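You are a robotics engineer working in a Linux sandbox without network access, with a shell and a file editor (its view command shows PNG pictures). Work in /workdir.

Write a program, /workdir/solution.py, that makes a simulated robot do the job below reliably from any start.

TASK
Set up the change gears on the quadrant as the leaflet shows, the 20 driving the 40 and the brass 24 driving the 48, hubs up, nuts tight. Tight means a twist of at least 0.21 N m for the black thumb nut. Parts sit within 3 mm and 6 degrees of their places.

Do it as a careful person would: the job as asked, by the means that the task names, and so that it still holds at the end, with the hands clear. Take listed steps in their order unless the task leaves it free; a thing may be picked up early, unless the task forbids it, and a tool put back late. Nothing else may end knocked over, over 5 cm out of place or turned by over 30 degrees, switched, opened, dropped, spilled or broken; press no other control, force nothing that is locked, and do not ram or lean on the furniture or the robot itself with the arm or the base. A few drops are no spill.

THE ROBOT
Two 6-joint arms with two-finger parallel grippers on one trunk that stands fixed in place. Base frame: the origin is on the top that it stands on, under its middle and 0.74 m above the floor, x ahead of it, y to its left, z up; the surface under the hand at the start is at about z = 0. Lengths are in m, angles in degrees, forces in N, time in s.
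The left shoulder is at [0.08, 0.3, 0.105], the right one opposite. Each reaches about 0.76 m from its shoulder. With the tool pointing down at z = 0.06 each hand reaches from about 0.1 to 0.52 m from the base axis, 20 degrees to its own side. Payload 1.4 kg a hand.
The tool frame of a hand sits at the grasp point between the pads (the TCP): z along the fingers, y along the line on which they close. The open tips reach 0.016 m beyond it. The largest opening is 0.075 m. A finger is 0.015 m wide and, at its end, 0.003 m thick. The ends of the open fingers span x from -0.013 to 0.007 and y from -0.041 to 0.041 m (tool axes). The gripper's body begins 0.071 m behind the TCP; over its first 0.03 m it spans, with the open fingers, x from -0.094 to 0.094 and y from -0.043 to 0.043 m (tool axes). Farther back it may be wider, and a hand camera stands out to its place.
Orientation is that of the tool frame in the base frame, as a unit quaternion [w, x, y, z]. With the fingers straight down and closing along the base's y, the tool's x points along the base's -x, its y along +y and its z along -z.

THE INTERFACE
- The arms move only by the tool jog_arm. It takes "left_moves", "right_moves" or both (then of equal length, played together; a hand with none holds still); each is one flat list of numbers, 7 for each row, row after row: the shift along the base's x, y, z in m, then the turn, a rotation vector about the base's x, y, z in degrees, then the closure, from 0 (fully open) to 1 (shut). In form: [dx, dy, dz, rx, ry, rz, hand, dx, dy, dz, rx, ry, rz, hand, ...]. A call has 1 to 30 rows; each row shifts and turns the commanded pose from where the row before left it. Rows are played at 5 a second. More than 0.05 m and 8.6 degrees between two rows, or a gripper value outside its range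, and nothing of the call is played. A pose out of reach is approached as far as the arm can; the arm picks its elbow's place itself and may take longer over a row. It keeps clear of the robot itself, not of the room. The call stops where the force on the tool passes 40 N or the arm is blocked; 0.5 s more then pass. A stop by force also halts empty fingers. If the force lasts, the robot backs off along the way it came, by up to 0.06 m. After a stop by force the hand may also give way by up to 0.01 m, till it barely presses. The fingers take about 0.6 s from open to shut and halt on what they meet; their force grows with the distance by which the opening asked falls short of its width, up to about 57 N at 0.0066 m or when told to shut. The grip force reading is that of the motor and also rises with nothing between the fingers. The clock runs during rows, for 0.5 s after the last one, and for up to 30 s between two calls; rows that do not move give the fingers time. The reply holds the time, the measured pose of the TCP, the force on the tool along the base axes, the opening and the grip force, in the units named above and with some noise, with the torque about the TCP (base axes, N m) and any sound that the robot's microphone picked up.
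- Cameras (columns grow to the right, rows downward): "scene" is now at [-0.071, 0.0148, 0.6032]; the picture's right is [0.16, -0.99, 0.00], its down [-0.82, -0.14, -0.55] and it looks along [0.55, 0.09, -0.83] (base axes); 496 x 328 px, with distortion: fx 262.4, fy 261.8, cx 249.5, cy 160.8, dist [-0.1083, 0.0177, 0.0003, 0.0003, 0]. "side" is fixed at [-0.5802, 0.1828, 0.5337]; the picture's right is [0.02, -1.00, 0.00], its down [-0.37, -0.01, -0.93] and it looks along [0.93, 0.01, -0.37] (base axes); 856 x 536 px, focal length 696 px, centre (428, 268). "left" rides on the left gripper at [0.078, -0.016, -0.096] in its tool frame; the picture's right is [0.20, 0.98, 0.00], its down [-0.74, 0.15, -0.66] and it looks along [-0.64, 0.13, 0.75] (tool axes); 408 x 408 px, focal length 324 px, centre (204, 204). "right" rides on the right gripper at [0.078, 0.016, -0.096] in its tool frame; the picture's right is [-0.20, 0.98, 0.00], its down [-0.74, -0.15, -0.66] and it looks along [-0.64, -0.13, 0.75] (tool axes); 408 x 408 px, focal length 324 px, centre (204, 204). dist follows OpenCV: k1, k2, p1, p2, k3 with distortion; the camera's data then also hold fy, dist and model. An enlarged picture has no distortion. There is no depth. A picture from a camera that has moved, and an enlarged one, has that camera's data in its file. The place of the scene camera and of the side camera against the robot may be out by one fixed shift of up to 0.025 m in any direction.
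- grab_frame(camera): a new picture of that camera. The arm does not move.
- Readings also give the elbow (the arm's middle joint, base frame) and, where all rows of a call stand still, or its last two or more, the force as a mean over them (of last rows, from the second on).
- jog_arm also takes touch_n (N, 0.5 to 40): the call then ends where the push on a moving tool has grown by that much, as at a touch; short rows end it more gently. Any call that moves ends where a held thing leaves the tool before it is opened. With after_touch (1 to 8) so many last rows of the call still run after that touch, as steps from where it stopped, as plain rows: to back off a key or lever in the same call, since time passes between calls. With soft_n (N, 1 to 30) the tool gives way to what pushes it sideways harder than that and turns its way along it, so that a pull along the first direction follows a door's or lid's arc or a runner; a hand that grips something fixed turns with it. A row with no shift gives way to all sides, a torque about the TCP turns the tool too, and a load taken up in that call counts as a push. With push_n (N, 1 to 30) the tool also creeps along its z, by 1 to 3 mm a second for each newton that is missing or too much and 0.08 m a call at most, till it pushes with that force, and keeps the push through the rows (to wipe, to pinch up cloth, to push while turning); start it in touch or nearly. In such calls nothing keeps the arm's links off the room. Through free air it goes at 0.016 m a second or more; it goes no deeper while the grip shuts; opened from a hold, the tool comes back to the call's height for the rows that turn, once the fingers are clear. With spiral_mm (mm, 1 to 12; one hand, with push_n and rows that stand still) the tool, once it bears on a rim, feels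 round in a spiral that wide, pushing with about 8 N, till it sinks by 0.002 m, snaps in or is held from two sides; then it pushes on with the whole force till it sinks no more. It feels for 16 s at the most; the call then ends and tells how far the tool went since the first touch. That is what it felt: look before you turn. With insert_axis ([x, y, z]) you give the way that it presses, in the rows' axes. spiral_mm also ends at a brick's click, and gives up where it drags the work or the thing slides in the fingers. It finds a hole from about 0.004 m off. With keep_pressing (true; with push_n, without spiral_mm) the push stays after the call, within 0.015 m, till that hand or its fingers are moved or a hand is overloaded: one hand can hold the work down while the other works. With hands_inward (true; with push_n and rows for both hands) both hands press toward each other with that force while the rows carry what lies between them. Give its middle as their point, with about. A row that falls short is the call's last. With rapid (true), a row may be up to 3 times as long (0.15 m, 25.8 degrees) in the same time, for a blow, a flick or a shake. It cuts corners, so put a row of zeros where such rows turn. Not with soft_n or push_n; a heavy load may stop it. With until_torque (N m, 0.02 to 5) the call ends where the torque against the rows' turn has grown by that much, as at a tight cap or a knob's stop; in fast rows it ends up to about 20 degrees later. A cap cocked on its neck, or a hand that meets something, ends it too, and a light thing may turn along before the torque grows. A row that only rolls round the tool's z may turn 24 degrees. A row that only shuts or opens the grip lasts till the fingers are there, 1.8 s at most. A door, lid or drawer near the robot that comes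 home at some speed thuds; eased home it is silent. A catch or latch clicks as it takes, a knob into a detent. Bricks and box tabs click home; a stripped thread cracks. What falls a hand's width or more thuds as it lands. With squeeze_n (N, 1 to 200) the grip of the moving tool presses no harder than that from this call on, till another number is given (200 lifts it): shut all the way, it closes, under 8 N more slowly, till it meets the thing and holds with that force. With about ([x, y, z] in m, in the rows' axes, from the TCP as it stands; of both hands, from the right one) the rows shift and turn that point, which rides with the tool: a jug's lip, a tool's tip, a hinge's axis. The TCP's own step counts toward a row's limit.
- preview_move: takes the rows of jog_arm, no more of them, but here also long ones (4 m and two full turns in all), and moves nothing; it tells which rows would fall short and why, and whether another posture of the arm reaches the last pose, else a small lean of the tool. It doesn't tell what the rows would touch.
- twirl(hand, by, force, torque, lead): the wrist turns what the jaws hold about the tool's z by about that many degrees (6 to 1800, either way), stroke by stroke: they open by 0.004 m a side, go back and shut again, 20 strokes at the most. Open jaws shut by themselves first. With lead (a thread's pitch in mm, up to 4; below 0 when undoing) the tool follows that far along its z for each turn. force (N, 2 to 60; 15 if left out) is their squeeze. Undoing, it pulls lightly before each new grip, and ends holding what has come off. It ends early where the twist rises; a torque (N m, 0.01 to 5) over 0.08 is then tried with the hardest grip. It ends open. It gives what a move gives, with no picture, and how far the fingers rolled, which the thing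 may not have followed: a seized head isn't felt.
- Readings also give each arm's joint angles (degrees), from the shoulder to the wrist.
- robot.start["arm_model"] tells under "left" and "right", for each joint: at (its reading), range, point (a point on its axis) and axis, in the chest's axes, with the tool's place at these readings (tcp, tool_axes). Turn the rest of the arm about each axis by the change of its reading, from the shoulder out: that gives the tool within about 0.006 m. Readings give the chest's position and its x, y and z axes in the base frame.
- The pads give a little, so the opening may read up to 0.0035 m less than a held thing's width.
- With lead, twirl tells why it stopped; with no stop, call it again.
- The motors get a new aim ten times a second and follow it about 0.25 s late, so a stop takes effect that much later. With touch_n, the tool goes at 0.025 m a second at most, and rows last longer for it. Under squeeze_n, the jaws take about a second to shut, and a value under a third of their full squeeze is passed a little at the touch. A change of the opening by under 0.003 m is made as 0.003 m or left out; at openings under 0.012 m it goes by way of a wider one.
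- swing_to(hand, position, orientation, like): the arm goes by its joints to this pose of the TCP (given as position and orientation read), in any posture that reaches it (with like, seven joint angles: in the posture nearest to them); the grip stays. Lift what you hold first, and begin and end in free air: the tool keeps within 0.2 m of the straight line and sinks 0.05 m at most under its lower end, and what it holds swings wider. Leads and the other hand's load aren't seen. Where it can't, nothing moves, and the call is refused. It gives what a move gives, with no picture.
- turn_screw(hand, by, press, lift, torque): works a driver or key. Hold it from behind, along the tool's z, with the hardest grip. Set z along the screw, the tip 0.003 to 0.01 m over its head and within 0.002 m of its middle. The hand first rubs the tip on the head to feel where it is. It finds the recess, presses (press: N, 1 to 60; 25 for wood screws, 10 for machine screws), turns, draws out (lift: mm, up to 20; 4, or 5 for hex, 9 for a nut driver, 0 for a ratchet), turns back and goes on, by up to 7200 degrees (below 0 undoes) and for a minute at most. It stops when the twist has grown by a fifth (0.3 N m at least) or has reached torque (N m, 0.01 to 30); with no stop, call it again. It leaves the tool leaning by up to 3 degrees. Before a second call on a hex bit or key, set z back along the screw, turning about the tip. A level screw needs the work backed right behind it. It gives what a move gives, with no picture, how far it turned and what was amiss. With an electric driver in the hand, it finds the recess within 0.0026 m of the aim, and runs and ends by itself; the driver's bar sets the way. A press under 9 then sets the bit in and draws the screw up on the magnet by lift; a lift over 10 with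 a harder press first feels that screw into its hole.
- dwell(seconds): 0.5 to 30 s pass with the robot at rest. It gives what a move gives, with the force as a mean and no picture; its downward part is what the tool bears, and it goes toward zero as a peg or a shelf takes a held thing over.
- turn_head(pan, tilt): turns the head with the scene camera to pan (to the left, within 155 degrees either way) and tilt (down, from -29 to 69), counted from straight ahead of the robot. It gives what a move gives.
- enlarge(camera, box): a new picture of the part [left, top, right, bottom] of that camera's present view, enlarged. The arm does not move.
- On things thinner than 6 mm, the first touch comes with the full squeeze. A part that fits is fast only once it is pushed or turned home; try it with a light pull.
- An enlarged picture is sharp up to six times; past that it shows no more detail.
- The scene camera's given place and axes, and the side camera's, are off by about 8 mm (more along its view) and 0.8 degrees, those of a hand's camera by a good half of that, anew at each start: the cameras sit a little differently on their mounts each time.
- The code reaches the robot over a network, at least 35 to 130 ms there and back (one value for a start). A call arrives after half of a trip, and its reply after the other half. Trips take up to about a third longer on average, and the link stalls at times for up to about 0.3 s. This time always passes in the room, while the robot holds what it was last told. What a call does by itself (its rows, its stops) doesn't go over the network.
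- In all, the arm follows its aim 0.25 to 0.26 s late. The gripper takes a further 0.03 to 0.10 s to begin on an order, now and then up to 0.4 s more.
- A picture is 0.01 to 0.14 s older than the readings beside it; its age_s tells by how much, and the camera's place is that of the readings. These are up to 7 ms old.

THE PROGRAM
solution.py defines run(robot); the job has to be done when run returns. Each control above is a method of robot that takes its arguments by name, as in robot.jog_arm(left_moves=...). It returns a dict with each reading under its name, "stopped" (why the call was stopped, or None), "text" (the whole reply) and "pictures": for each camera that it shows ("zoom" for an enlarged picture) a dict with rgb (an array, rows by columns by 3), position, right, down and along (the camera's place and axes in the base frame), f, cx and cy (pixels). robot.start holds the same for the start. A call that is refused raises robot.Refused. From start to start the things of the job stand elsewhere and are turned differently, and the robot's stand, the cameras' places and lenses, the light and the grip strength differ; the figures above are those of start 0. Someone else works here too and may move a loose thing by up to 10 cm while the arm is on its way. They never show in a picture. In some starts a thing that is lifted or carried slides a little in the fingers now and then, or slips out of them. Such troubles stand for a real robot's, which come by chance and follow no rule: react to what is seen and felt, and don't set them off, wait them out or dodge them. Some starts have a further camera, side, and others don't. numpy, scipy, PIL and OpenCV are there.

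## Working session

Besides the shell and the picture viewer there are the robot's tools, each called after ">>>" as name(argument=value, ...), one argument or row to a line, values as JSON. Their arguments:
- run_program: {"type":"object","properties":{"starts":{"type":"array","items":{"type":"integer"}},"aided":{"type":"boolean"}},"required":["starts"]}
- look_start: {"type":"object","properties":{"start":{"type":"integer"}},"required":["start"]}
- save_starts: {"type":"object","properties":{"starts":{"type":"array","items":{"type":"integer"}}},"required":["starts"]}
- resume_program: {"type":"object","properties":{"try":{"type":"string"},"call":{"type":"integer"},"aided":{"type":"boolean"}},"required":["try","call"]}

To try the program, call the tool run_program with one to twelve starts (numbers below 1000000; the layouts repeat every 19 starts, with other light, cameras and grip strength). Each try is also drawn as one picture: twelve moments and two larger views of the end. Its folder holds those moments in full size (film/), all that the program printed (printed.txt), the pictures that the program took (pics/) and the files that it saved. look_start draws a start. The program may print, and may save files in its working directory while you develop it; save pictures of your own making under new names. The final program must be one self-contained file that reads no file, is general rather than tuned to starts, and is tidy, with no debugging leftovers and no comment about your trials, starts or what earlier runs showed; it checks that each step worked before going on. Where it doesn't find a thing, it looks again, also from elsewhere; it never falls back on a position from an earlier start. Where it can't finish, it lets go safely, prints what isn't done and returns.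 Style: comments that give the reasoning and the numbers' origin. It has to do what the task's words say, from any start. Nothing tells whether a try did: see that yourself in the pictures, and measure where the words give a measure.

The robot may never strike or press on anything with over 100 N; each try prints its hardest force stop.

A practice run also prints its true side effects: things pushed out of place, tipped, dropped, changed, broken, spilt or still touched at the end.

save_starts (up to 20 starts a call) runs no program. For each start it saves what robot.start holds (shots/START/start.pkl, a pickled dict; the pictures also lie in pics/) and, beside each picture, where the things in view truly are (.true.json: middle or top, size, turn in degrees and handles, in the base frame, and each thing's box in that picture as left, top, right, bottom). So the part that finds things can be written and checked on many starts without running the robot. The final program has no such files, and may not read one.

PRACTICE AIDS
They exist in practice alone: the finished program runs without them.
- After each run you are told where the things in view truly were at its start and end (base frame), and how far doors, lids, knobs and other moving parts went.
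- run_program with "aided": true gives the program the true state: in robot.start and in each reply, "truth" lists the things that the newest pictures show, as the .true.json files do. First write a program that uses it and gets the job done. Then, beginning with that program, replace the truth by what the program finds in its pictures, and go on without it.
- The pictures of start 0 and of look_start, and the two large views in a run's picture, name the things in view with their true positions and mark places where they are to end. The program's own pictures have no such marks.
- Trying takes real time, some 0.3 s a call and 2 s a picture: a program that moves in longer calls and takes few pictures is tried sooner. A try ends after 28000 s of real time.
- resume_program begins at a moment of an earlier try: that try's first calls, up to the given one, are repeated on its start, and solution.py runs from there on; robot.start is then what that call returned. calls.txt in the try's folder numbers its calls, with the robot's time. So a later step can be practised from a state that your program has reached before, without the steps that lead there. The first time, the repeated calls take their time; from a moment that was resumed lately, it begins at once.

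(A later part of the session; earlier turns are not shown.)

```bash
cd /workdir; cat src/e_arm.py src/f_bench.py
```

```text
# ---------------------------------------------------------------------------
# The arms
# ---------------------------------------------------------------------------

FULL_OPENING = 75.0
# Friction leaves each joint about this far behind its command, as measured in small steps.
SLACK = np.radians([0.2, 0.35, 0.2, 0.2, 0.2, 0.25])
# Doubt about the six joint zeros, the place of the arm's base, and the camera's seat on the hand.
ERROR_SIGMA = np.r_[np.full(6, 1.5 * DEG), 15, 15, 3, 3.5, 3.5, 4.5, np.full(3, 0.4 * DEG)]

# Balls (x, y, z, radius) that fill the hand, in the tool's frame; a finger's y is from its face.
FINGER_BALLS = np.array([(x, y, z, radius) for xs, y, z, radius in [
    ((3.5, -4), 1.3, 10.2, 2.3), ((3, -5, -12), 2.2, 3, 3), ((2, -8, -18), 3, -6, 4), ((1, -12, -25), 4, -17, 5.5),
    ((-1, -18, -36), 7, -31, 8.5), ((-4, -25, -48), 10, -46, 12), ((-8, -40, -72), 12, -60, 16)] for x in xs])
BODY_BALLS = np.array([(x, y, -80, 22) for x in (-74, -44, -14) for y in (-24, 0, 24)]
                      + [(-44, 0, z, 32) for z in (-115, -145, -175)] + [(25, 0, -100, 14), (55, 0, -100, 14)])


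class Arm:
    """One arm. Its postures q are the joint angles as read, which errors turns into true poses."""

    def __init__(self, robot, side):
        self.robot, self.side = robot, side
        sign = 1 if side == "left" else -1
        self.origin = np.array([60.0, 300.0 * sign, 105.1])
        axes = np.array([[0.2028 * sign, 0.9792, 0], [-0.7386, 0.1527 * sign, -0.6566], [-0.6429, 0.1335 * sign, 0.7542]])
        self.given_mount = pose(Rotation.from_matrix(axes.T).as_matrix(), (78.1, -16.4 * sign, -97))
        self.errors = self.expected_errors = np.zeros(15)
        self.calibrated = False
        self.trim = np.eye(4)  # takes out what errors leave over, near where the camera last measured it
        self.sights = []  # (posture or None for the own fingers, known pose, its pose before the camera, weight)
        self.lag = np.zeros(6)  # where in its slack each joint stands
        self.closure, self.held = 0.0, None  # held is a Thing in the tool's frame
        self.read(robot.start)

    def read(self, reply):
        w, x, y, z = reply[self.side + "_orientation"]
        place = 1000 * np.array(reply[self.side + "_position"]) - self.origin
        self.q = joints(pose(Rotation.from_quat([x, y, z, w]).as_matrix(), place))
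        self.opening = 1000 * reply[self.side + "_opening"]
        self.reply = reply

    # -- the model ----------------------------------------------------------

    def tool(self, q=None, errors=None):
        q, errors = self.q if q is None else q, self.errors if errors is None else errors
        return self.trim @ moved(links(q + errors[:6])[3], self.origin + errors[6:9])

    def mount(self, errors=None):
        errors = self.errors if errors is None else errors
        return moved(self.given_mount, errors[9:12], errors[12:])

    def posture(self, T):
        return joints(moved(inv(self.trim) @ T, -self.origin - self.errors[6:9])) - self.errors[:6]

    def true_up(self, view, found, true):
        """Corrects the arm's idea of itself, and the view, so that what was found lies where it truly is."""
        self.trim, view.T = true @ inv(found) @ self.trim, true @ inv(found) @ view.T

    def heading(self, place):
        return np.arctan2(place[1] - self.origin[1], place[0] - self.origin[0])

    def grips(self, shape):
        """The pads give, so the opening reads up to 3.5 mm less than the width."""
        return shape.width - 5 < self.opening < shape.width + 4.5

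    def in_hand(self, T=None):
        """The held thing in the world."""
        return Thing(self.held.shape, (self.tool() if T is None else T) @ self.held.T, self.held.turned)

    def balls(self, q, opening, held=None):
        """Balls that fill the arm, its hand and what it holds."""
        elbow, end, wrist, T = links(q + self.errors[:6])
        hand = [BODY_BALLS, [(*apply(self.mount(), (0, 0, -12)), 19)]]
        hand += [(FINGER_BALLS + (0, opening / 2, 0, 0)) * (1, side, 1, 1) for side in (-1, 1)]
        if held:
            hand += [np.insert(apply(held.T, circle(held.shape.radius - 4, 4)[::5, :3]), 3, 4, axis=1)]
        hand = np.vstack(hand)
        arm = [(*apply(wrist, (-45, 0, 0)), 36), (*end, 45), (*(2 * end + elbow) / 3, 45),
               (*(end + 2 * elbow) / 3, 50), (*elbow, 55), (*elbow * 0.6, 42)]
        balls = np.vstack([np.c_[apply(T, hand[:, :3]), hand[:, 3]], arm])
        return np.c_[apply(self.trim, balls[:, :3] + self.origin + self.errors[6:9]), balls[:, 3]]

    def learn(self, known, view, fit, own=False):
        """Fits errors to all sights so far. known is the true pose of what fit found in view."""
        turn = np.kron(np.eye(2), view.T[:3, :3].T)
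        # Play in the gears adds about 0.4 mm and 0.1 degrees that no fixed error explains.
        doubt = turn @ fit.covariance @ turn.T + np.diag(np.repeat([0.2 if own else 0.4, 0.1 * DEG], 3) ** 2)
        self.sights.append((None if own else self.q, known, inv(view.T) @ fit.T, np.linalg.cholesky(np.linalg.inv(doubt)).T))

        def misses(x):
            rows = [x - self.expected_errors / ERROR_SIGMA]
            for q, T, seen, weight in self.sights:
                camera = self.mount(x * ERROR_SIGMA)
                miss = weight @ offset(seen, inv(camera if q is None else self.tool(q, x * ERROR_SIGMA) @ camera) @ T)
                rows.append(miss / (1 + miss @ miss / 25) ** 0.4)  # a wrong sight counts for little
            return np.concatenate(rows)

        self.errors = least_squares(misses, self.errors / ERROR_SIGMA, method="lm").x * ERROR_SIGMA

    # -- seeing -------------------------------------------------------------

    def finger_hulls(self):
        return [np.array(finger(FINGER_BACK + FINGER_FRONT + FINGER_ROOT, side, self.opening)) for side in (-1, 1)]

    def look(self, points=None):
        """A view from the hand with the fingers covered, enlarged to the points if there are any."""
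        T = self.tool() @ self.mount()
        if points is None:
            picture = self.robot.grab_frame(camera=self.side)["pictures"][self.side]
        else:
            picture = zoom_in(self.robot, self.side, View(self.robot.start["pictures"][self.side], T), points)
        view = View(picture, T)
        view.cover([apply(self.tool(), hull) for hull in self.finger_hulls()])
        return view

    def study_fingers(self):
        """Finds the camera's seat on the hand from the outline of the fingers."""
        view = View(self.robot.grab_frame(camera=self.side)["pictures"][self.side], self.mount())
        outline = [line(*finger(FINGER_BACK[::-1] + FINGER_FRONT, side, self.opening)) for side in (-1, 1)]
        sigma = np.array([6, 6, 6, 0.005, 0.005, 0.005])
        fit = locate(view, [Thing(Shape("fingers", marks=outline), np.eye(4), True)], np.eye(4), sigma)
        if fit.share > 0.3:
            self.learn(np.eye(4), view, fit, own=True)

    # -- moving -------------------------------------------------------------

    def moves(self, postures):
        """A row for each posture. Rows add up, so they are counted from where the arm is."""
        poses = [links(q)[3] for q in (self.q, *postures)]
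        rows = [np.r_[offset(A, B) * np.repeat([0.001, 1 / DEG], 3), self.closure] for A, B in zip(poses, poses[1:])]
        return {self.side + "_moves": np.concatenate(rows).tolist()}

    def guarded(self, over, T):
        """Whether the robot's guard against meeting itself would stop the tool on its way down from over to T."""
        postures = [*np.linspace(self.q, self.posture(over), 5)[1:], self.posture(T)]
        return "would meet" in self.robot.preview_move(**self.moves(postures))["text"]

    def play(self, postures, **options):
        self.read(self.robot.jog_arm(**self.moves(postures), **options))
        self.lag = np.clip(self.lag + postures[-1] - self.q, -SLACK, SLACK)
        if self.reply["stopped"]:
            self.lag[:] = 0
            if "until_torque" not in options:
                raise Trouble(f"the {self.side} arm {self.reply['stopped']}")

    def follow(self, postures, pace=30.0):
        """Goes through the postures, starting and ending gently, at up to pace mm a row."""
        path = np.array([self.q, *postures])
        # A radian of each joint counts as the lever with which it moves the hand.
        length = np.r_[0, np.cumsum(np.linalg.norm(np.diff(path, axis=0) * [750, 750, 520, 330, 280, 260], axis=1) + 1e-6)]
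        count = int(1.5 * length[-1] / pace) + 1
        t = np.linspace(0, 1, count + 1)[1:]
        steps = np.array([np.interp(length[-1] * t * t * (3 - 2 * t), length, angles) for angles in path.T]).T
        # A call takes 30 rows. The next begins with the last posture again, so that the lag gets a row of its own.
        for first in range(0, max(count - 1, 1), 29):
            self.play(steps[first:first + 30])

    def settle(self, T, within=0.6, tries=6):
        """Small steps until the tool is read at T. A joint that turns back first has its slack taken up."""
        for _ in range(tries):
            miss = offset(self.tool(), T)
            if np.linalg.norm(miss * [1, 1, 1, 50, 50, 50]) < within:
                break
            step = self.posture(T) - self.q
            worth = np.abs(step) > 0.15 * DEG
            self.follow([self.q + 0.8 * step + 0.5 * worth * (np.sign(step) * SLACK - self.lag)])

    def line_to(self, *corners, pace=10.0):
        """Takes the tool along straight lines through the poses."""
        postures = []
        for start, end in zip((self.tool(), *corners), corners):
            way = offset(start, end)
            count = int(np.linalg.norm(way * [1, 1, 1, 100, 100, 100]) / 8) + 1
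            postures += [self.posture(moved(start, *np.split(way * (k + 1) / count, 2))) for k in range(count)]
        self.follow(postures, pace)

    def press_down(self, depth):
        """Goes down by depth, or until it is held up. Returns how much of the way is left."""
        # The shoulder's slack has to be taken up first; past that the arm pushes with about 0.4 N a mm.
        slack = 2 * SLACK[1] * apart(self.tool()[:3, 3], self.origin)
        goal, behind = self.tool()[2, 3] - depth, 0.0
        while behind < slack + 6 and (left := self.tool()[2, 3] - goal) > 0.5:
            step = min(left + 1.5, 5)
            self.line_to(moved(self.tool(), -step * UP), pace=4)
            behind += step - (left - self.tool()[2, 3] + goal)
        if behind > slack:  # takes the push off again
            self.line_to(moved(self.tool(), (behind - slack) * UP), pace=4)
        return self.tool()[2, 3] - goal

    def turn_about(self, point, angle):
        self.line_to(upright(point, angle) @ inv(upright(point)) @ self.tool(), pace=6)

    def wiggle(self, point, radius, angle):
        """Bears down a little, and takes the point twice round a small circle while turning to and fro."""
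        start, t = inv(upright(point)) @ self.tool(), np.linspace(0, 2 * np.pi, 25)[1:]
        swell = np.minimum(1, np.minimum(t, 2 * np.pi - t) / 0.6)
        shifts = np.c_[radius * np.cos(2 * t), radius * np.sin(2 * t), -4 + 0 * t] * swell[:, None]
        self.play([self.posture(upright(point + shift, angle * np.sin(a)) @ start) for shift, a in zip(shifts, t)])

    def twist(self):
        """The clockwise torque in N m that the motors put on what is held, their friction included."""
        return self.reply[self.side + "_wrist_torque"][2]

    def set_fingers(self, opening, **options):
        self.closure = float(np.clip(1 - opening / FULL_OPENING, 0, 1))
        self.play([self.q] * 3, **options)


def zoom_in(robot, camera, view, points):
    """An enlarged picture of the points. view gives the camera's lens and its present pose."""
    u = view.pixels(points)
    # Past six times an enlarged picture shows no more detail.
    size = view.size * np.clip((np.ptp(u, axis=0) / view.size).max(), 1 / 6, 1)
    corner = np.clip((u.min(0) + u.max(0) - size) / 2, 0, view.size - size)
    return robot.enlarge(camera=camera, box=[int(v) for v in (*corner, *(corner + size))])["pictures"]["zoom"]


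class Obstacles:
    """Things as solids that reach down to the table."""

    def __init__(self, things):
        solids = [(inv(thing.T @ solid[0]), solid[1:]) for thing in things for solid in thing.shape.solids]
        self.frames, self.sizes = (np.array(column) for column in zip(*solids))

    def gaps(self, balls):
        """For each solid, its distance from the nearest ball."""
        p = balls[:, :3] @ self.frames[:, :3, :3].transpose(0, 2, 1) + self.frames[:, None, :3, 3]
        side = np.abs(p[..., :2]) - self.sizes[:, None, :2]
        beside = np.linalg.norm(np.maximum(side, 0), axis=2) + np.minimum(side.max(2), 0) - self.sizes[:, None, 2]
        above = p[..., 2] - self.sizes[:, None, 4]
        gap = np.hypot(np.maximum(beside, 0), np.maximum(above, 0)) + np.minimum(np.maximum(beside, above), 0)
        return (gap - balls[:, 3]).min(1)
# ---------------------------------------------------------------------------
# The bench: what stands where, and how the arms get about
# ---------------------------------------------------------------------------

STOCK = {GEAR_48: 1, GEAR_40: 1, GEAR_32: 1, GEAR_24: 1, GEAR_20: 1, BUSH: 3, SPACER: 2, NUT: 3, WASHER: 3}
PARKED = {"left": np.radians([85, 0, 80, 80, 0, 0]), "right": np.radians([8, -18, 90, 80, 0, 0])}
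# The share of the assembly's edges that a true fit bears out: 0.7 when bare, down to 0.3 with all gears on.
ASSEMBLY_SHARE = 0.27
HEAD_TURNS = [(12, 57), (-25, 62), (45, 57)]  # pan, tilt; the first takes in the whole bench


def given_pose(picture):
    axes = np.array([picture["right"], picture["down"], picture["along"]])
    return pose(Rotation.from_matrix(axes.T).as_matrix(), 1000 * np.array(picture["position"]))


def around(thing, margin):
    points = np.vstack(thing.hulls())
    return np.vstack([points + margin * step for step in (*np.eye(3), *-np.eye(3))])


class Bench:
    """The world's frame is the base frame as the head sees it, set so that the quadrant stands upright."""

    def __init__(self, robot):
        self.robot = robot
        self.left, self.right = Arm(robot, "left"), Arm(robot, "right")
        self.quadrant = self.table = self.strip = None
        self.head_error = np.eye(4)
        self.furniture, self.loose = [], []
        self.stacks = {stud: [] for stud in STUDS}

    def assembly(self):
        return quadrant_things(self.quadrant) + [part for stack in self.stacks.values() for part in stack]

    def robot_things(self, arms):
        """The mast, the arms' feet, and the given arms as posts. The left arm only counts when it is parked."""
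        shift = self.left.errors[6:9] * (1, 1, 0)
        things = [Thing(MAST, upright(shift))] + [Thing(ARM_FOOT, upright(shift + (60, y, 0))) for y in (-300, 300)]
        for arm in arms:
            balls = arm.balls(PARKED["left"] if arm is self.left else arm.q, arm.opening)
            slabs = [(upright((x, y, 0)), 0, 0, r, z - r, z + r) for x, y, z, r in balls if r > 8]
            things.append(Thing(Shape("arm", slabs=slabs), np.eye(4)))
        return things

    def obstacles(self, arm, without=(), also=()):
        things = self.assembly() + self.furniture + self.loose + [self.strip] * bool(self.strip) + list(also)
        things += self.robot_things([self.right if arm is self.left else self.left])
        return Obstacles([thing for thing in things if thing not in without])

    def on_table(self, place, margin=0.0):
        return cv2.pointPolygonTest(self.table, (float(place[0]), float(place[1])), True) > margin

    # -- travelling ---------------------------------------------------------

    def travel(self, arm, T, margin=14.0):
        """Takes the tool to T by the first way that keeps the margin, else by the clearest."""
        if apart(T[:3, 3], arm.tool()[:3, 3]) > 130:
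            arm.trim = np.eye(4)
        obstacles = self.obstacles(arm, also=[Thing(LAYER, np.eye(4))])

        def gaps(q):
            return obstacles.gaps(arm.balls(q, arm.opening, arm.held))

        def raised(q, angle):
            return q - np.radians([0, angle, 0, 0, 0, 0])

        def tucked(q):
            return np.r_[q[0], np.radians([-12, 80, 80, 0]), q[5]]

        start, goal = arm.q, arm.posture(T)
        # What an end of the way is close to may stay that close.
        wanted = np.minimum(margin, np.minimum(gaps(start), gaps(goal)) - 1)
        ways = [[], [raised(start, 6), raised(goal, 6)], [raised(start, 14), raised(goal, 14)]]
        ways += [[raised(start, a), *middle, raised(goal, b)]
                 for middle in ([tucked(start), tucked(goal)], [tucked((start + goal) / 2)], [tucked(start)], [tucked(goal)])
                 for a, b in ((8, 8), (0, 8), (8, 0), (0, 0))]
        best = (-np.inf, None)
        for way in ways:
            path = [start, *way, goal]
            spare = min((gaps(a + (b - a) * t) - wanted).min() for a, b in zip(path, path[1:])
                        for t in np.linspace(0, 1, 2 + int(np.abs(b - a).max() / (2 * DEG))))
            best = max(best, (spare, path[1:]), key=lambda pair: pair[0])
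            if spare >= 0:
                break
        if best[0] < -margin / 2:
            raise Trouble(f"the {arm.side} arm has no clear way")
        arm.follow(best[1])

    def park(self, arm):
        """The left arm leaves the head's view. The right one only draws in, as a wall may be beside it."""
        self.travel(arm, arm.tool(PARKED[arm.side]))

    # -- the view from the head ---------------------------------------------

    def head_view(self, pan, tilt):
        self.robot.turn_head(pan=pan, tilt=tilt)
        h, w = self.robot.start["pictures"]["scene"]["rgb"].shape[:2]
        boxes = [(0, 0, w, h)] + [(x, y, x + 0.3 * w, y + 0.3 * h)
                                  for y in np.linspace(0, 0.7 * h, 4) for x in np.linspace(0, 0.7 * w, 4)]
        whole, *tiles = [self.robot.enlarge(camera="scene", box=[int(v) for v in box])["pictures"]["zoom"] for box in boxes]
        return View(stitch(whole, tiles, 3.2), self.head_error @ given_pose(whole))

    def get_bearings(self):
        """Finds the quadrant, the leaflet, the walls and the parts."""
        # Nothing is known yet, so the left hand rises before it swings aside.
        risen = self.left.q - np.radians([0, 14, 0, 0, 0, 0])
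        self.left.follow([risen, np.r_[risen[0], PARKED["left"][1:]], PARKED["left"]])
        for pan, tilt in HEAD_TURNS:
            view = self.head_view(pan, tilt)
            fit = find_quadrant(view)
            if fit and fit.share > 0.4:
                break
        else:
            raise Trouble("the quadrant was not found")
        self.quadrant = upright((*fit.T[:2, 3], COLLAR_Z), yaw_of(fit.T))
        self.head_error = self.quadrant @ inv(fit.T)
        view.T = self.head_error @ view.T
        self.table = find_table(view)
        self.furniture = find_leaflet(view)
        # A wall may rise behind any long edge of the cloth on the far side.
        for a, b in zip(self.table, np.roll(self.table, -1, 0)):
            outwards = np.arctan2(a[0] - b[0], b[1] - a[1])
            if apart(a, b) > 150 and abs(outwards) < 70 * DEG:
                self.furniture.append(Thing(WALL, upright((*a, 0), outwards)))
        self.take_stock(view)

    def take_stock(self, view, afresh=True):
        """Enters the loose things in view; if afresh, in place of those known so far."""
        solid = self.assembly() + self.robot_things([self.left, self.right] if afresh else [])
        for thing in solid + [thing for thing in self.furniture if thing.shape is LEAFLET]:
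            view.cover(thing.hulls())

        def on_cloth(place, give):
            return self.on_table(place, 15 - give) and place[0] < 850

        def on_strip(place, give):
            return self.strip and (np.abs(apply(inv(self.strip.T), place)[:2]) < np.array([60, 10]) + give).all()

        if afresh:
            self.loose = []
            self.strip = find_strip(view, on_cloth) or self.strip
        found = [(score + 1, thing) for score, thing in sightings(view, WASHER, on_strip, PEG_SEAT) if score > 0.6]
        for shape in STOCK:
            found += [pair for pair in sightings(view, shape, on_cloth) if pair[0] > 0.55 and shade_fits(view, pair[1])]
        in_use = self.assembly() + [arm.held for arm in (self.left, self.right) if arm.held]
        for _, thing in sorted(found, key=lambda pair: -pair[0]):
            if (sum(known.shape is thing.shape for known in self.loose + in_use) < STOCK[thing.shape]
                    and all(apart(thing.place, known.place) > thing.shape.radius + known.shape.radius - 6 for known in self.loose)
                    and (thing.place[2] > 0 or not on_strip(thing.place, 15))):
                thing.surveyed = afresh
                self.loose.append(thing)

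    # -- the view from the hands --------------------------------------------

    def viewpoints(self, arm, point, distance, turns, pitches, margin):
        """Clear tool poses from which the camera sees the point from that distance, past the fingers."""
        # That is 30 degrees from the fingers' direction, in the upper half of the picture.
        spot = arm.mount()[:3, 3] * (1, 0.3, 1) + distance * np.array([-np.sin(30 * DEG), 0, np.cos(30 * DEG)])
        obstacles = self.obstacles(arm, also=[Thing(LAYER, np.eye(4))])
        for turn, pitch in itertools.product(turns, pitches):
            R = hand_axes(arm.heading(point) + turn, pitch * DEG)
            q = arm.posture(pose(R, point - R @ spot))
            if joint_margin(q) > 4 * DEG and obstacles.gaps(arm.balls(q, arm.opening)).min() > margin:
                yield arm.tool(q)

    def sight_assembly(self, arm, shift_doubt, turn_doubt, stud="B", hidden=(), without=None):
        """Fits the quadrant and its parts in the hand's view. Returns the view, the stud's frame and the fit."""
        things = [thing for thing in self.assembly() if thing is not without]
        view = arm.look(np.vstack([around(thing, 6 + 2 * shift_doubt) for thing in things[1:]]))
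        for thing in hidden:
            view.cover(thing.hulls())
        T = self.quadrant @ upright(STUDS[stud])
        return view, T, locate(view, things, T, np.repeat([shift_doubt, turn_doubt], 3))

    def calibrate(self, arm):
        """Learns where the hand truly is, from views of the quadrant in very different postures."""
        middle = self.quadrant[:3, 3] + 20 * UP
        arm.set_fingers(FULL_OPENING)
        good = 0
        for turn, pitches in ((0, (25, 35, 45, 55, 65)), (-35, (25, 40, 55)), (-80, (15, 30)), (-45, (55, 45, 65)),
                              (0, (55, 65, 45)), (45, (55, 45, 65)), (80, (15, 30)), (35, (15, 25, 40))):
            # Until two views are in, the hand may be some centimetres from where it is thought to be.
            margin, doubts = (35, (25, 2.5 * DEG)) if good == 0 else (30, (10, 1.5 * DEG)) if good < 3 else (20, (6, DEG))
            post = next((T for distance in (270, 310, 360) for T in
                         self.viewpoints(arm, middle, distance, [turn * DEG], pitches, margin)), None)
            if post is None:
                continue
            self.travel(arm, post, margin)
            arm.study_fingers()
            view, T, fit = self.sight_assembly(arm, *doubts)
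            if fit.share > ASSEMBLY_SHARE:
                arm.learn(T, view, fit)
                good += 1
        if good < 2:
            raise Trouble(f"the {arm.side} hand's camera did not find the quadrant")
        arm.calibrated = True
        if arm is self.left:  # both arms stand on the same base, so they share the error in its place
            self.right.errors = self.right.expected_errors = np.r_[np.zeros(6), arm.errors[6:9], np.zeros(6)]
```

```bash
cd /workdir; cat src/a_geom.py src/b_shapes.py
```

```text
import itertools

import cv2
import numpy as np
from scipy import ndimage
from scipy.optimize import least_squares
from scipy.spatial import cKDTree
from scipy.spatial.transform import Rotation

DEG = np.pi / 180
UP = np.array([0.0, 0.0, 1.0])


class Trouble(Exception):
    """A step did not work and has to be tried afresh."""


# ---------------------------------------------------------------------------
# Poses: 4 x 4 matrices, lengths in mm, angles in radians
# ---------------------------------------------------------------------------

def rot(vector):
    return cv2.Rodrigues(np.array(vector, float))[0]


def rot_log(R):
    return Rotation.from_matrix(R).as_rotvec()


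def pose(R=np.eye(3), p=(0, 0, 0)):
    T = np.eye(4)
    T[:3, :3], T[:3, 3] = R, p
    return T


def inv(T):
    return pose(T[:3, :3].T, -T[:3, :3].T @ T[:3, 3])


def upright(p, yaw=0.0):
    return pose(rot(yaw * UP), p)


def yaw_of(T):
    return np.arctan2(T[1, 0], T[0, 0])


def apply(T, points):
    return np.asarray(points, float) @ T[:3, :3].T + T[:3, 3]


def moved(T, shift=(0, 0, 0), turn=(0, 0, 0)):
    """T shifted, and turned about its own origin, both along the outer axes."""
    return pose(rot(turn) @ T[:3, :3], T[:3, 3] + shift)


def offset(A, B):
    """The shift and the turn with which moved() takes A to B."""
    return np.r_[B[:3, 3] - A[:3, 3], rot_log(B[:3, :3] @ A[:3, :3].T)]


def apart(a, b):
    return np.linalg.norm((np.asarray(a) - b)[:2])


def wrap(angle, period=2 * np.pi):
    return (angle + period / 2) % period - period / 2


def hand_axes(yaw, pitch):
    """Tool axes with the fingers closing level, pointing down and by pitch towards yaw."""
    return rot(yaw * UP) @ rot([0, np.pi - pitch, 0])


# ---------------------------------------------------------------------------
# The arm's links, from robot.start["arm_model"] with all joints turned to zero
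# ---------------------------------------------------------------------------

SHOULDER, UPPER_ARM, FOREARM, WRIST = 20.0, 264.0, np.array([-60.0, 0, 245.0]), 74.0
HAND = np.array([44.0, 0, 166.3])
FOREARM_BEND = np.arctan2(FOREARM[0], FOREARM[2])
# The robot's joint ranges, but the elbow stops short of straight, where the arm cannot be steered.
JOINT_LOW = np.radians([-145, -88, 24, -88, -88, -118])
JOINT_HIGH = np.radians([145, 118, 175, 88, 88, 118])


def links(q):
    """Elbow, forearm's end, the wrist's pose and the tool's pose, from the first joint."""
    R = rot(q[0] * UP)
    shoulder = R[:, 0] * SHOULDER
    R = R @ rot([0, q[1], 0])
    elbow = shoulder + R[:, 2] * UPPER_ARM
    R = R @ rot([0, q[2], 0])
    end = elbow + R @ FOREARM
    R = R @ rot([0, q[3], 0])
    wrist = pose(R, end + R[:, 2] * WRIST)
    R = R @ rot([q[4], 0, 0]) @ rot(q[5] * UP)
    return elbow, end, wrist, pose(R, wrist[:3, 3] + R @ HAND)


def joints(T):
    """The inverse of links(). A pose out of reach gives a straight elbow."""
    wrist = T[:3, 3] - T[:3, :3] @ HAND
    heading = np.arctan2(wrist[1], wrist[0])
    M = rot(-heading * UP) @ T[:3, :3]
    pitch = np.arctan2(M[0, 2], M[2, 2]) % (2 * np.pi)
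    out = np.hypot(wrist[0], wrist[1]) - SHOULDER - WRIST * np.sin(pitch)
    up = wrist[2] - WRIST * np.cos(pitch)
    a, b = UPPER_ARM, np.linalg.norm(FOREARM)
    bend = np.arccos(np.clip((out ** 2 + up ** 2 - a * a - b * b) / (2 * a * b), -1, 1))
    shoulder = np.arctan2(out, up) - np.arctan2(b * np.sin(bend), a + b * np.cos(bend))
    elbow = bend - FOREARM_BEND
    return np.array([heading, shoulder, elbow, pitch - shoulder - elbow,
                     -np.arcsin(np.clip(M[1, 2], -1, 1)), np.arctan2(M[1, 0], M[1, 1])])


def joint_margin(q):
    return min((q - JOINT_LOW).min(), (JOINT_HIGH - q).min())


# ---------------------------------------------------------------------------
# What the things look like. All sizes were measured in enlarged pictures.
# ---------------------------------------------------------------------------

SPACING = 1.5  # between the points that stand for an edge


def circle(radius, z, x=0.0, y=0.0):
    """Edge points, one row each: the place and the edge's direction."""
    a = np.linspace(0, 2 * np.pi, max(12, round(2 * np.pi * radius / SPACING)), endpoint=False)
    c, s = np.cos(a), np.sin(a)
    return np.c_[x + radius * c, y + radius * s, z + 0 * a, -s, c, 0 * a]


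def line(*corners, spacing=SPACING):
    """Edge points along straight lines from corner to corner."""
    rows = []
    for a, b in zip(np.array(corners, float), np.array(corners[1:], float)):
        length = np.linalg.norm(b - a)
        count = max(1, round(length / spacing))
        rows += [np.r_[a + (b - a) * (k + 0.5) / count, (b - a) / length] for k in range(count)]
    return np.array(rows)


def place_edges(T, edges):
    return np.c_[apply(T, edges[:, :3]), edges[:, 3:] @ T[:3, :3].T]


class Shape:
    """A turned part, standing on z = 0.

    rings (radius, z) are its circular edges and walls (radius, from z, to z) its outlines.
    tubes (inner radius, outer radius, from z, to z) fill it, and hide what is behind them.
    marks are the edges that depend on how it is turned; the key or keyway is along +x.
    slabs (pose, half length, half width, radius added all round, from z, to z) fill what is not round.
    """

    def __init__(self, name, rings=(), walls=(), tubes=(), marks=(), slabs=(), colour="grey", teeth=0,
                 width=0.0, grip_z=0.0, squeeze=25):
        self.name, self.walls, self.tubes, self.colour, self.teeth = name, walls, tubes, colour, teeth
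        self.rings = np.vstack([np.empty((0, 6))] + [circle(*ring) for ring in rings])
        self.marks = np.vstack([np.empty((0, 6)), *marks])
        self.solids = [(np.eye(4), 0, 0, *tube[1:]) for tube in tubes] + list(slabs)
        self.radius = max([np.hypot(*solid[1:3]) + solid[3] for solid in self.solids], default=0)
        self.height = max([solid[5] for solid in self.solids], default=0)
        self.hulls = []  # point sets whose convex hulls fill it
        for T, x, y, radius, low, high in self.solids:
            points = np.vstack([circle(max(radius, 1), z)[:, :3] for z in (low, high)])
            self.hulls.append(apply(T, points + np.sign(points) * [x, y, 0]))
        # Where it is gripped: the width there, the height of the finger tips, the force in N.
        self.width, self.grip_z, self.squeeze = width, grip_z, squeeze


# The keyway's mouth, and the foot of its 1 mm chamfer.
KEYWAY = np.vstack([line((9.6, 4, 20), (13.1, 4, 20), (13.1, -4, 20), (9.6, -4, 20), spacing=0.8),
                    line((9, 3, 19), (12.1, 3, 19), (12.1, -3, 19), (9, -3, 19), spacing=0.8)])
KEY = np.vstack([line((11.9, y, 5), (11.9, y, 37.5), (9.1, y, 40.3)) for y in (-2.27, 2.27)]
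                + [line((x, -2.2, z), (x, 2.2, z), spacing=0.7) for x, z in ((11.9, 37.5), (9.1, 40.3))])
TEETH_TOP = 11.0


def tooth_edges(count):
    """The teeth seen on the gear's face. Module 2: the pitch radius in mm is the tooth count."""
    flank = [(count - 2.2, 1.7), (count, 1.25), (count + 1.85, 0.55)]
    corners = flank + [(x, -y) for x, y in flank[::-1]]
    tooth = line(*[(x, y, TEETH_TOP - 0.25) for x, y in corners], spacing=3)
    root = np.array([[count - 2.7, 0, TEETH_TOP - 0.25, 0, 1, 0]])
    pitch = 2 * np.pi / count
    tooth = np.vstack([tooth, place_edges(upright((0, 0, 0), pitch / 2), root)])
    return np.vstack([place_edges(upright((0, 0, 0), k * pitch), tooth) for k in range(count)])


def gear(count, colour="grey"):
    return Shape(f"{count}-tooth gear",
                 rings=[(15.4, TEETH_TOP), (15.4, 19.55), (14.95, 20), (10.25, 20), (9.25, 19)],
                 walls=[(15.4, 12, 19)],
                 tubes=[(9.25, count + 2, 0, TEETH_TOP - 0.3), (9.25, 15.4, 0, 19), (10.25, 14.95, 19, 20)],
                 marks=[tooth_edges(count)], colour=colour, teeth=count,
                 width=31, grip_z=TEETH_TOP + 1.5, squeeze=50 if count > 30 else 35)


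GEAR_20, GEAR_24, GEAR_32, GEAR_40, GEAR_48 = gear(20), gear(24, "warm"), gear(32), gear(40), gear(48)
BUSH = Shape("bush", rings=[(13, 0.5), (13, 3.6), (9.05, 4), (9, 43.1), (8.2, 44), (7.2, 44), (6.2, 43)],
             walls=[(9, 6, 42)], tubes=[(6.2, 13, 0, 3.6), (6.2, 9, 0, 43), (7.2, 8.2, 43, 44)],
             marks=[KEY], colour="warm", width=18, grip_z=20)
SPACER = Shape("spacer", rings=[(16, 0.45), (16, 19.55), (15.55, 20), (10.25, 20), (9.25, 19)],
               walls=[(16, 1, 19)], tubes=[(9.25, 16, 0, 19), (10.25, 15.55, 19, 20)],
               marks=[KEYWAY], colour="red", width=32, grip_z=6)
WASHER = Shape("washer", rings=[(14, 0.4), (14, 4.6), (13.6, 5), (4.96, 5), (4.34, 4.4)],
               tubes=[(4.34, 14, 0, 4.4), (4.96, 13.6, 4.4, 5)], width=28, grip_z=0.8)
NUT = Shape("nut", rings=[(13.8, 6.8), (13.8, 17.3), (13.2, 18), (5.2, 18), (4.2, 17)],
            walls=[(13.9, 8, 16.5)], tubes=[(4.2, 9, 0, 6.8), (4.2, 13.8, 6.8, 17), (5.2, 13.2, 17, 18)],
            width=28, grip_z=6.5)
PEG_SEAT = 20.0  # a washer on the peg strip lies this high

# A stud stands on its collar: a 12 mm shaft, then an M8 thread.
SHOULDER_Z, STUD_TOP = 44.0, 60.6
STUD = Shape("stud", rings=[(15, -0.55), (6.1, 0), (6.1, SHOULDER_Z), (2.9, STUD_TOP)],
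             walls=[(6, 2, 42), (3.85, 47, 58)],
             tubes=[(0, 15, -4, -0.6), (0, 6, 0, SHOULDER_Z), (0, 3.85, SHOULDER_Z, 59.5), (0, 2.9, 59.5, STUD_TOP)])

# The quadrant's frame has its origin on the collar of the middle stud.
COLLAR_Z = 35.0  # above the table
STUDS = {"A": (60.4, 0.0, 0.0), "B": (0.0, 0.0, 0.0), "C": (-64.53, -32.82, 0.0)}
PLATE_Z = -4.1
PLATE_CORNERS = [(60.4, 0, 24), (0, 0, 30), (-64.53, -32.82, 30), (11.55, -42.45, 23.8)]  # x, y, radius


def plate_edges():
    """The outline of the quadrant's plate, which wraps its four round corners, and the hole in it."""
    corners = np.vstack([circle(r, PLATE_Z, x, y) for x, y, r in PLATE_CORNERS])[:, :2]
    hull = cv2.convexHull(corners.astype(np.float32))[:, 0]
    outline = line(*[(x, y, PLATE_Z) for x, y in (*hull, hull[0])])
    return np.vstack([outline[::2], circle(12.7, PLATE_Z, *PLATE_CORNERS[3][:2])])


PLATE = Shape("plate", marks=[plate_edges()],
              slabs=[(upright((x, y, 0)), 0, 0, radius, -16, PLATE_Z) for x, y, radius in PLATE_CORNERS]
              + [(upright((-2, -16.4, 0), 14.7 * DEG), 40, 9, 26, -16, PLATE_Z),
                 (upright((-4.5, 0, 0), 14.7 * DEG), 65, 50, 0, -COLLAR_Z, -26)])  # the last is its foot
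STRIP = Shape("peg strip", slabs=[(np.eye(4), 70, 22, 0, 0, PEG_SEAT)], colour="warm")
# The leaflet's frame is at the middle of its lower edge, with x pointing behind it.
LEAFLET_WIDTH = 420
LEAFLET = Shape("leaflet", slabs=[(pose(rot([0, -62 * DEG, 0])) @ upright((150, 0, 0)), 150, LEAFLET_WIDTH / 2, 0, -5, 0),
                                  (upright((96, 0, 0)), 96, LEAFLET_WIDTH / 2, 0, 0, 5)])

# The robot's own mast, which leans back by 11 degrees, and the foot of an arm.
MAST = Shape("mast", tubes=[(0, 52, 0, 55), (0, 42, 0, 110)],
             slabs=[(pose(rot([0, -11 * DEG, 0]), (0, 0, 90)), 0, 0, 24, 0, 350)])
ARM_FOOT = Shape("arm's foot", tubes=[(0, 55, 0, 150)], slabs=[(np.eye(4), 38, 102, 0, 0, 5)])
WALL = Shape("wall", slabs=[(upright((500, 0, 0)), 500, 2000, 0, 0, 2000)])
UNKNOWN = Shape("unknown thing", tubes=[(0, 50, 0, 44)])
# Hands travel above the tallest loose part, wherever someone may have put it.
LAYER = Shape("loose parts", slabs=[(np.eye(4), 2000, 2000, 0, 0, 44)])

# The fingers in the tool's frame, with y counted from the gripping face.
TIP_Z, TIP_X = 12.5, 5.8
FINGER_BACK = [(-6.2, 0, TIP_Z), (-10.1, 0, 8.5), (-20.5, 0, -4), (-35.3, 0, -25)]
FINGER_FRONT = [(TIP_X, 0, TIP_Z), (TIP_X, 2.5, TIP_Z), (TIP_X, 4.9, 0), (TIP_X, 7.5, -15)]
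FINGER_ROOT = [(TIP_X, 0, -60), (TIP_X, 25, -60), (-70, 0, -55), (-70, 25, -60)]


def finger(points, side, opening):
    return [(x, side * (y + opening / 2), z) for x, y, z in points]


class Thing:
    """A shape at a pose. Its marks count only when it is known how it is turned."""

    def __init__(self, shape, T, turned=False):
        self.shape, self.T, self.turned = shape, T, turned
        self.surveyed = False  # whether the head measured its place, together with its neighbours'
        self.relays = 0  # how often it was moved nearer

    @property
    def place(self):
        return self.T[:3, 3]

    def edges(self, eye):
        rows = [self.shape.rings] + [self.shape.marks] * self.turned
        x, y, _ = apply(inv(self.T), eye)
        for radius, low, high in self.shape.walls:
            for side in (-1, 1):
                a = np.arctan2(y, x) + side * np.arccos(min(1, radius / np.hypot(x, y)))
                rows.append(line(*[(radius * np.cos(a), radius * np.sin(a), z) for z in (low, high)]))
        return place_edges(self.T, np.vstack(rows))

    def hides(self, points, eye):
        """Whether the ray from each point to the eye runs through one of the tubes."""
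        start = apply(inv(self.T), points)
        ray = apply(inv(self.T), eye) - start
        ray[np.abs(ray) < 1e-9] = 1e-9
        nearest = -(start[:, :2] * ray[:, :2]).sum(1) / (ray[:, :2] ** 2).sum(1)
        hidden = np.zeros(len(points), bool)
        for inner, outer, low, high in self.shape.tubes:
            a, b = np.sort(np.clip([(z - start[:, 2]) / ray[:, 2] for z in (low + 0.05, high - 0.05)], 0, 1), 0)
            r = [np.hypot(*(start[:, :2] + t[:, None] * ray[:, :2]).T) for t in (a, b, np.clip(nearest, a, b))]
            hidden |= (b > a) & (r[2] < outer - 0.05) & (np.maximum(r[0], r[1]) > inner + 0.05)
        return hidden

    def hulls(self):
        return [apply(self.T, points) for points in self.shape.hulls]


def visible_edges(things, eye, others=()):
    edges = np.vstack([thing.edges(eye) for thing in things])
    for thing in (*things, *others):
        edges = edges[~thing.hides(edges[:, :3], eye)]
    return edges
```

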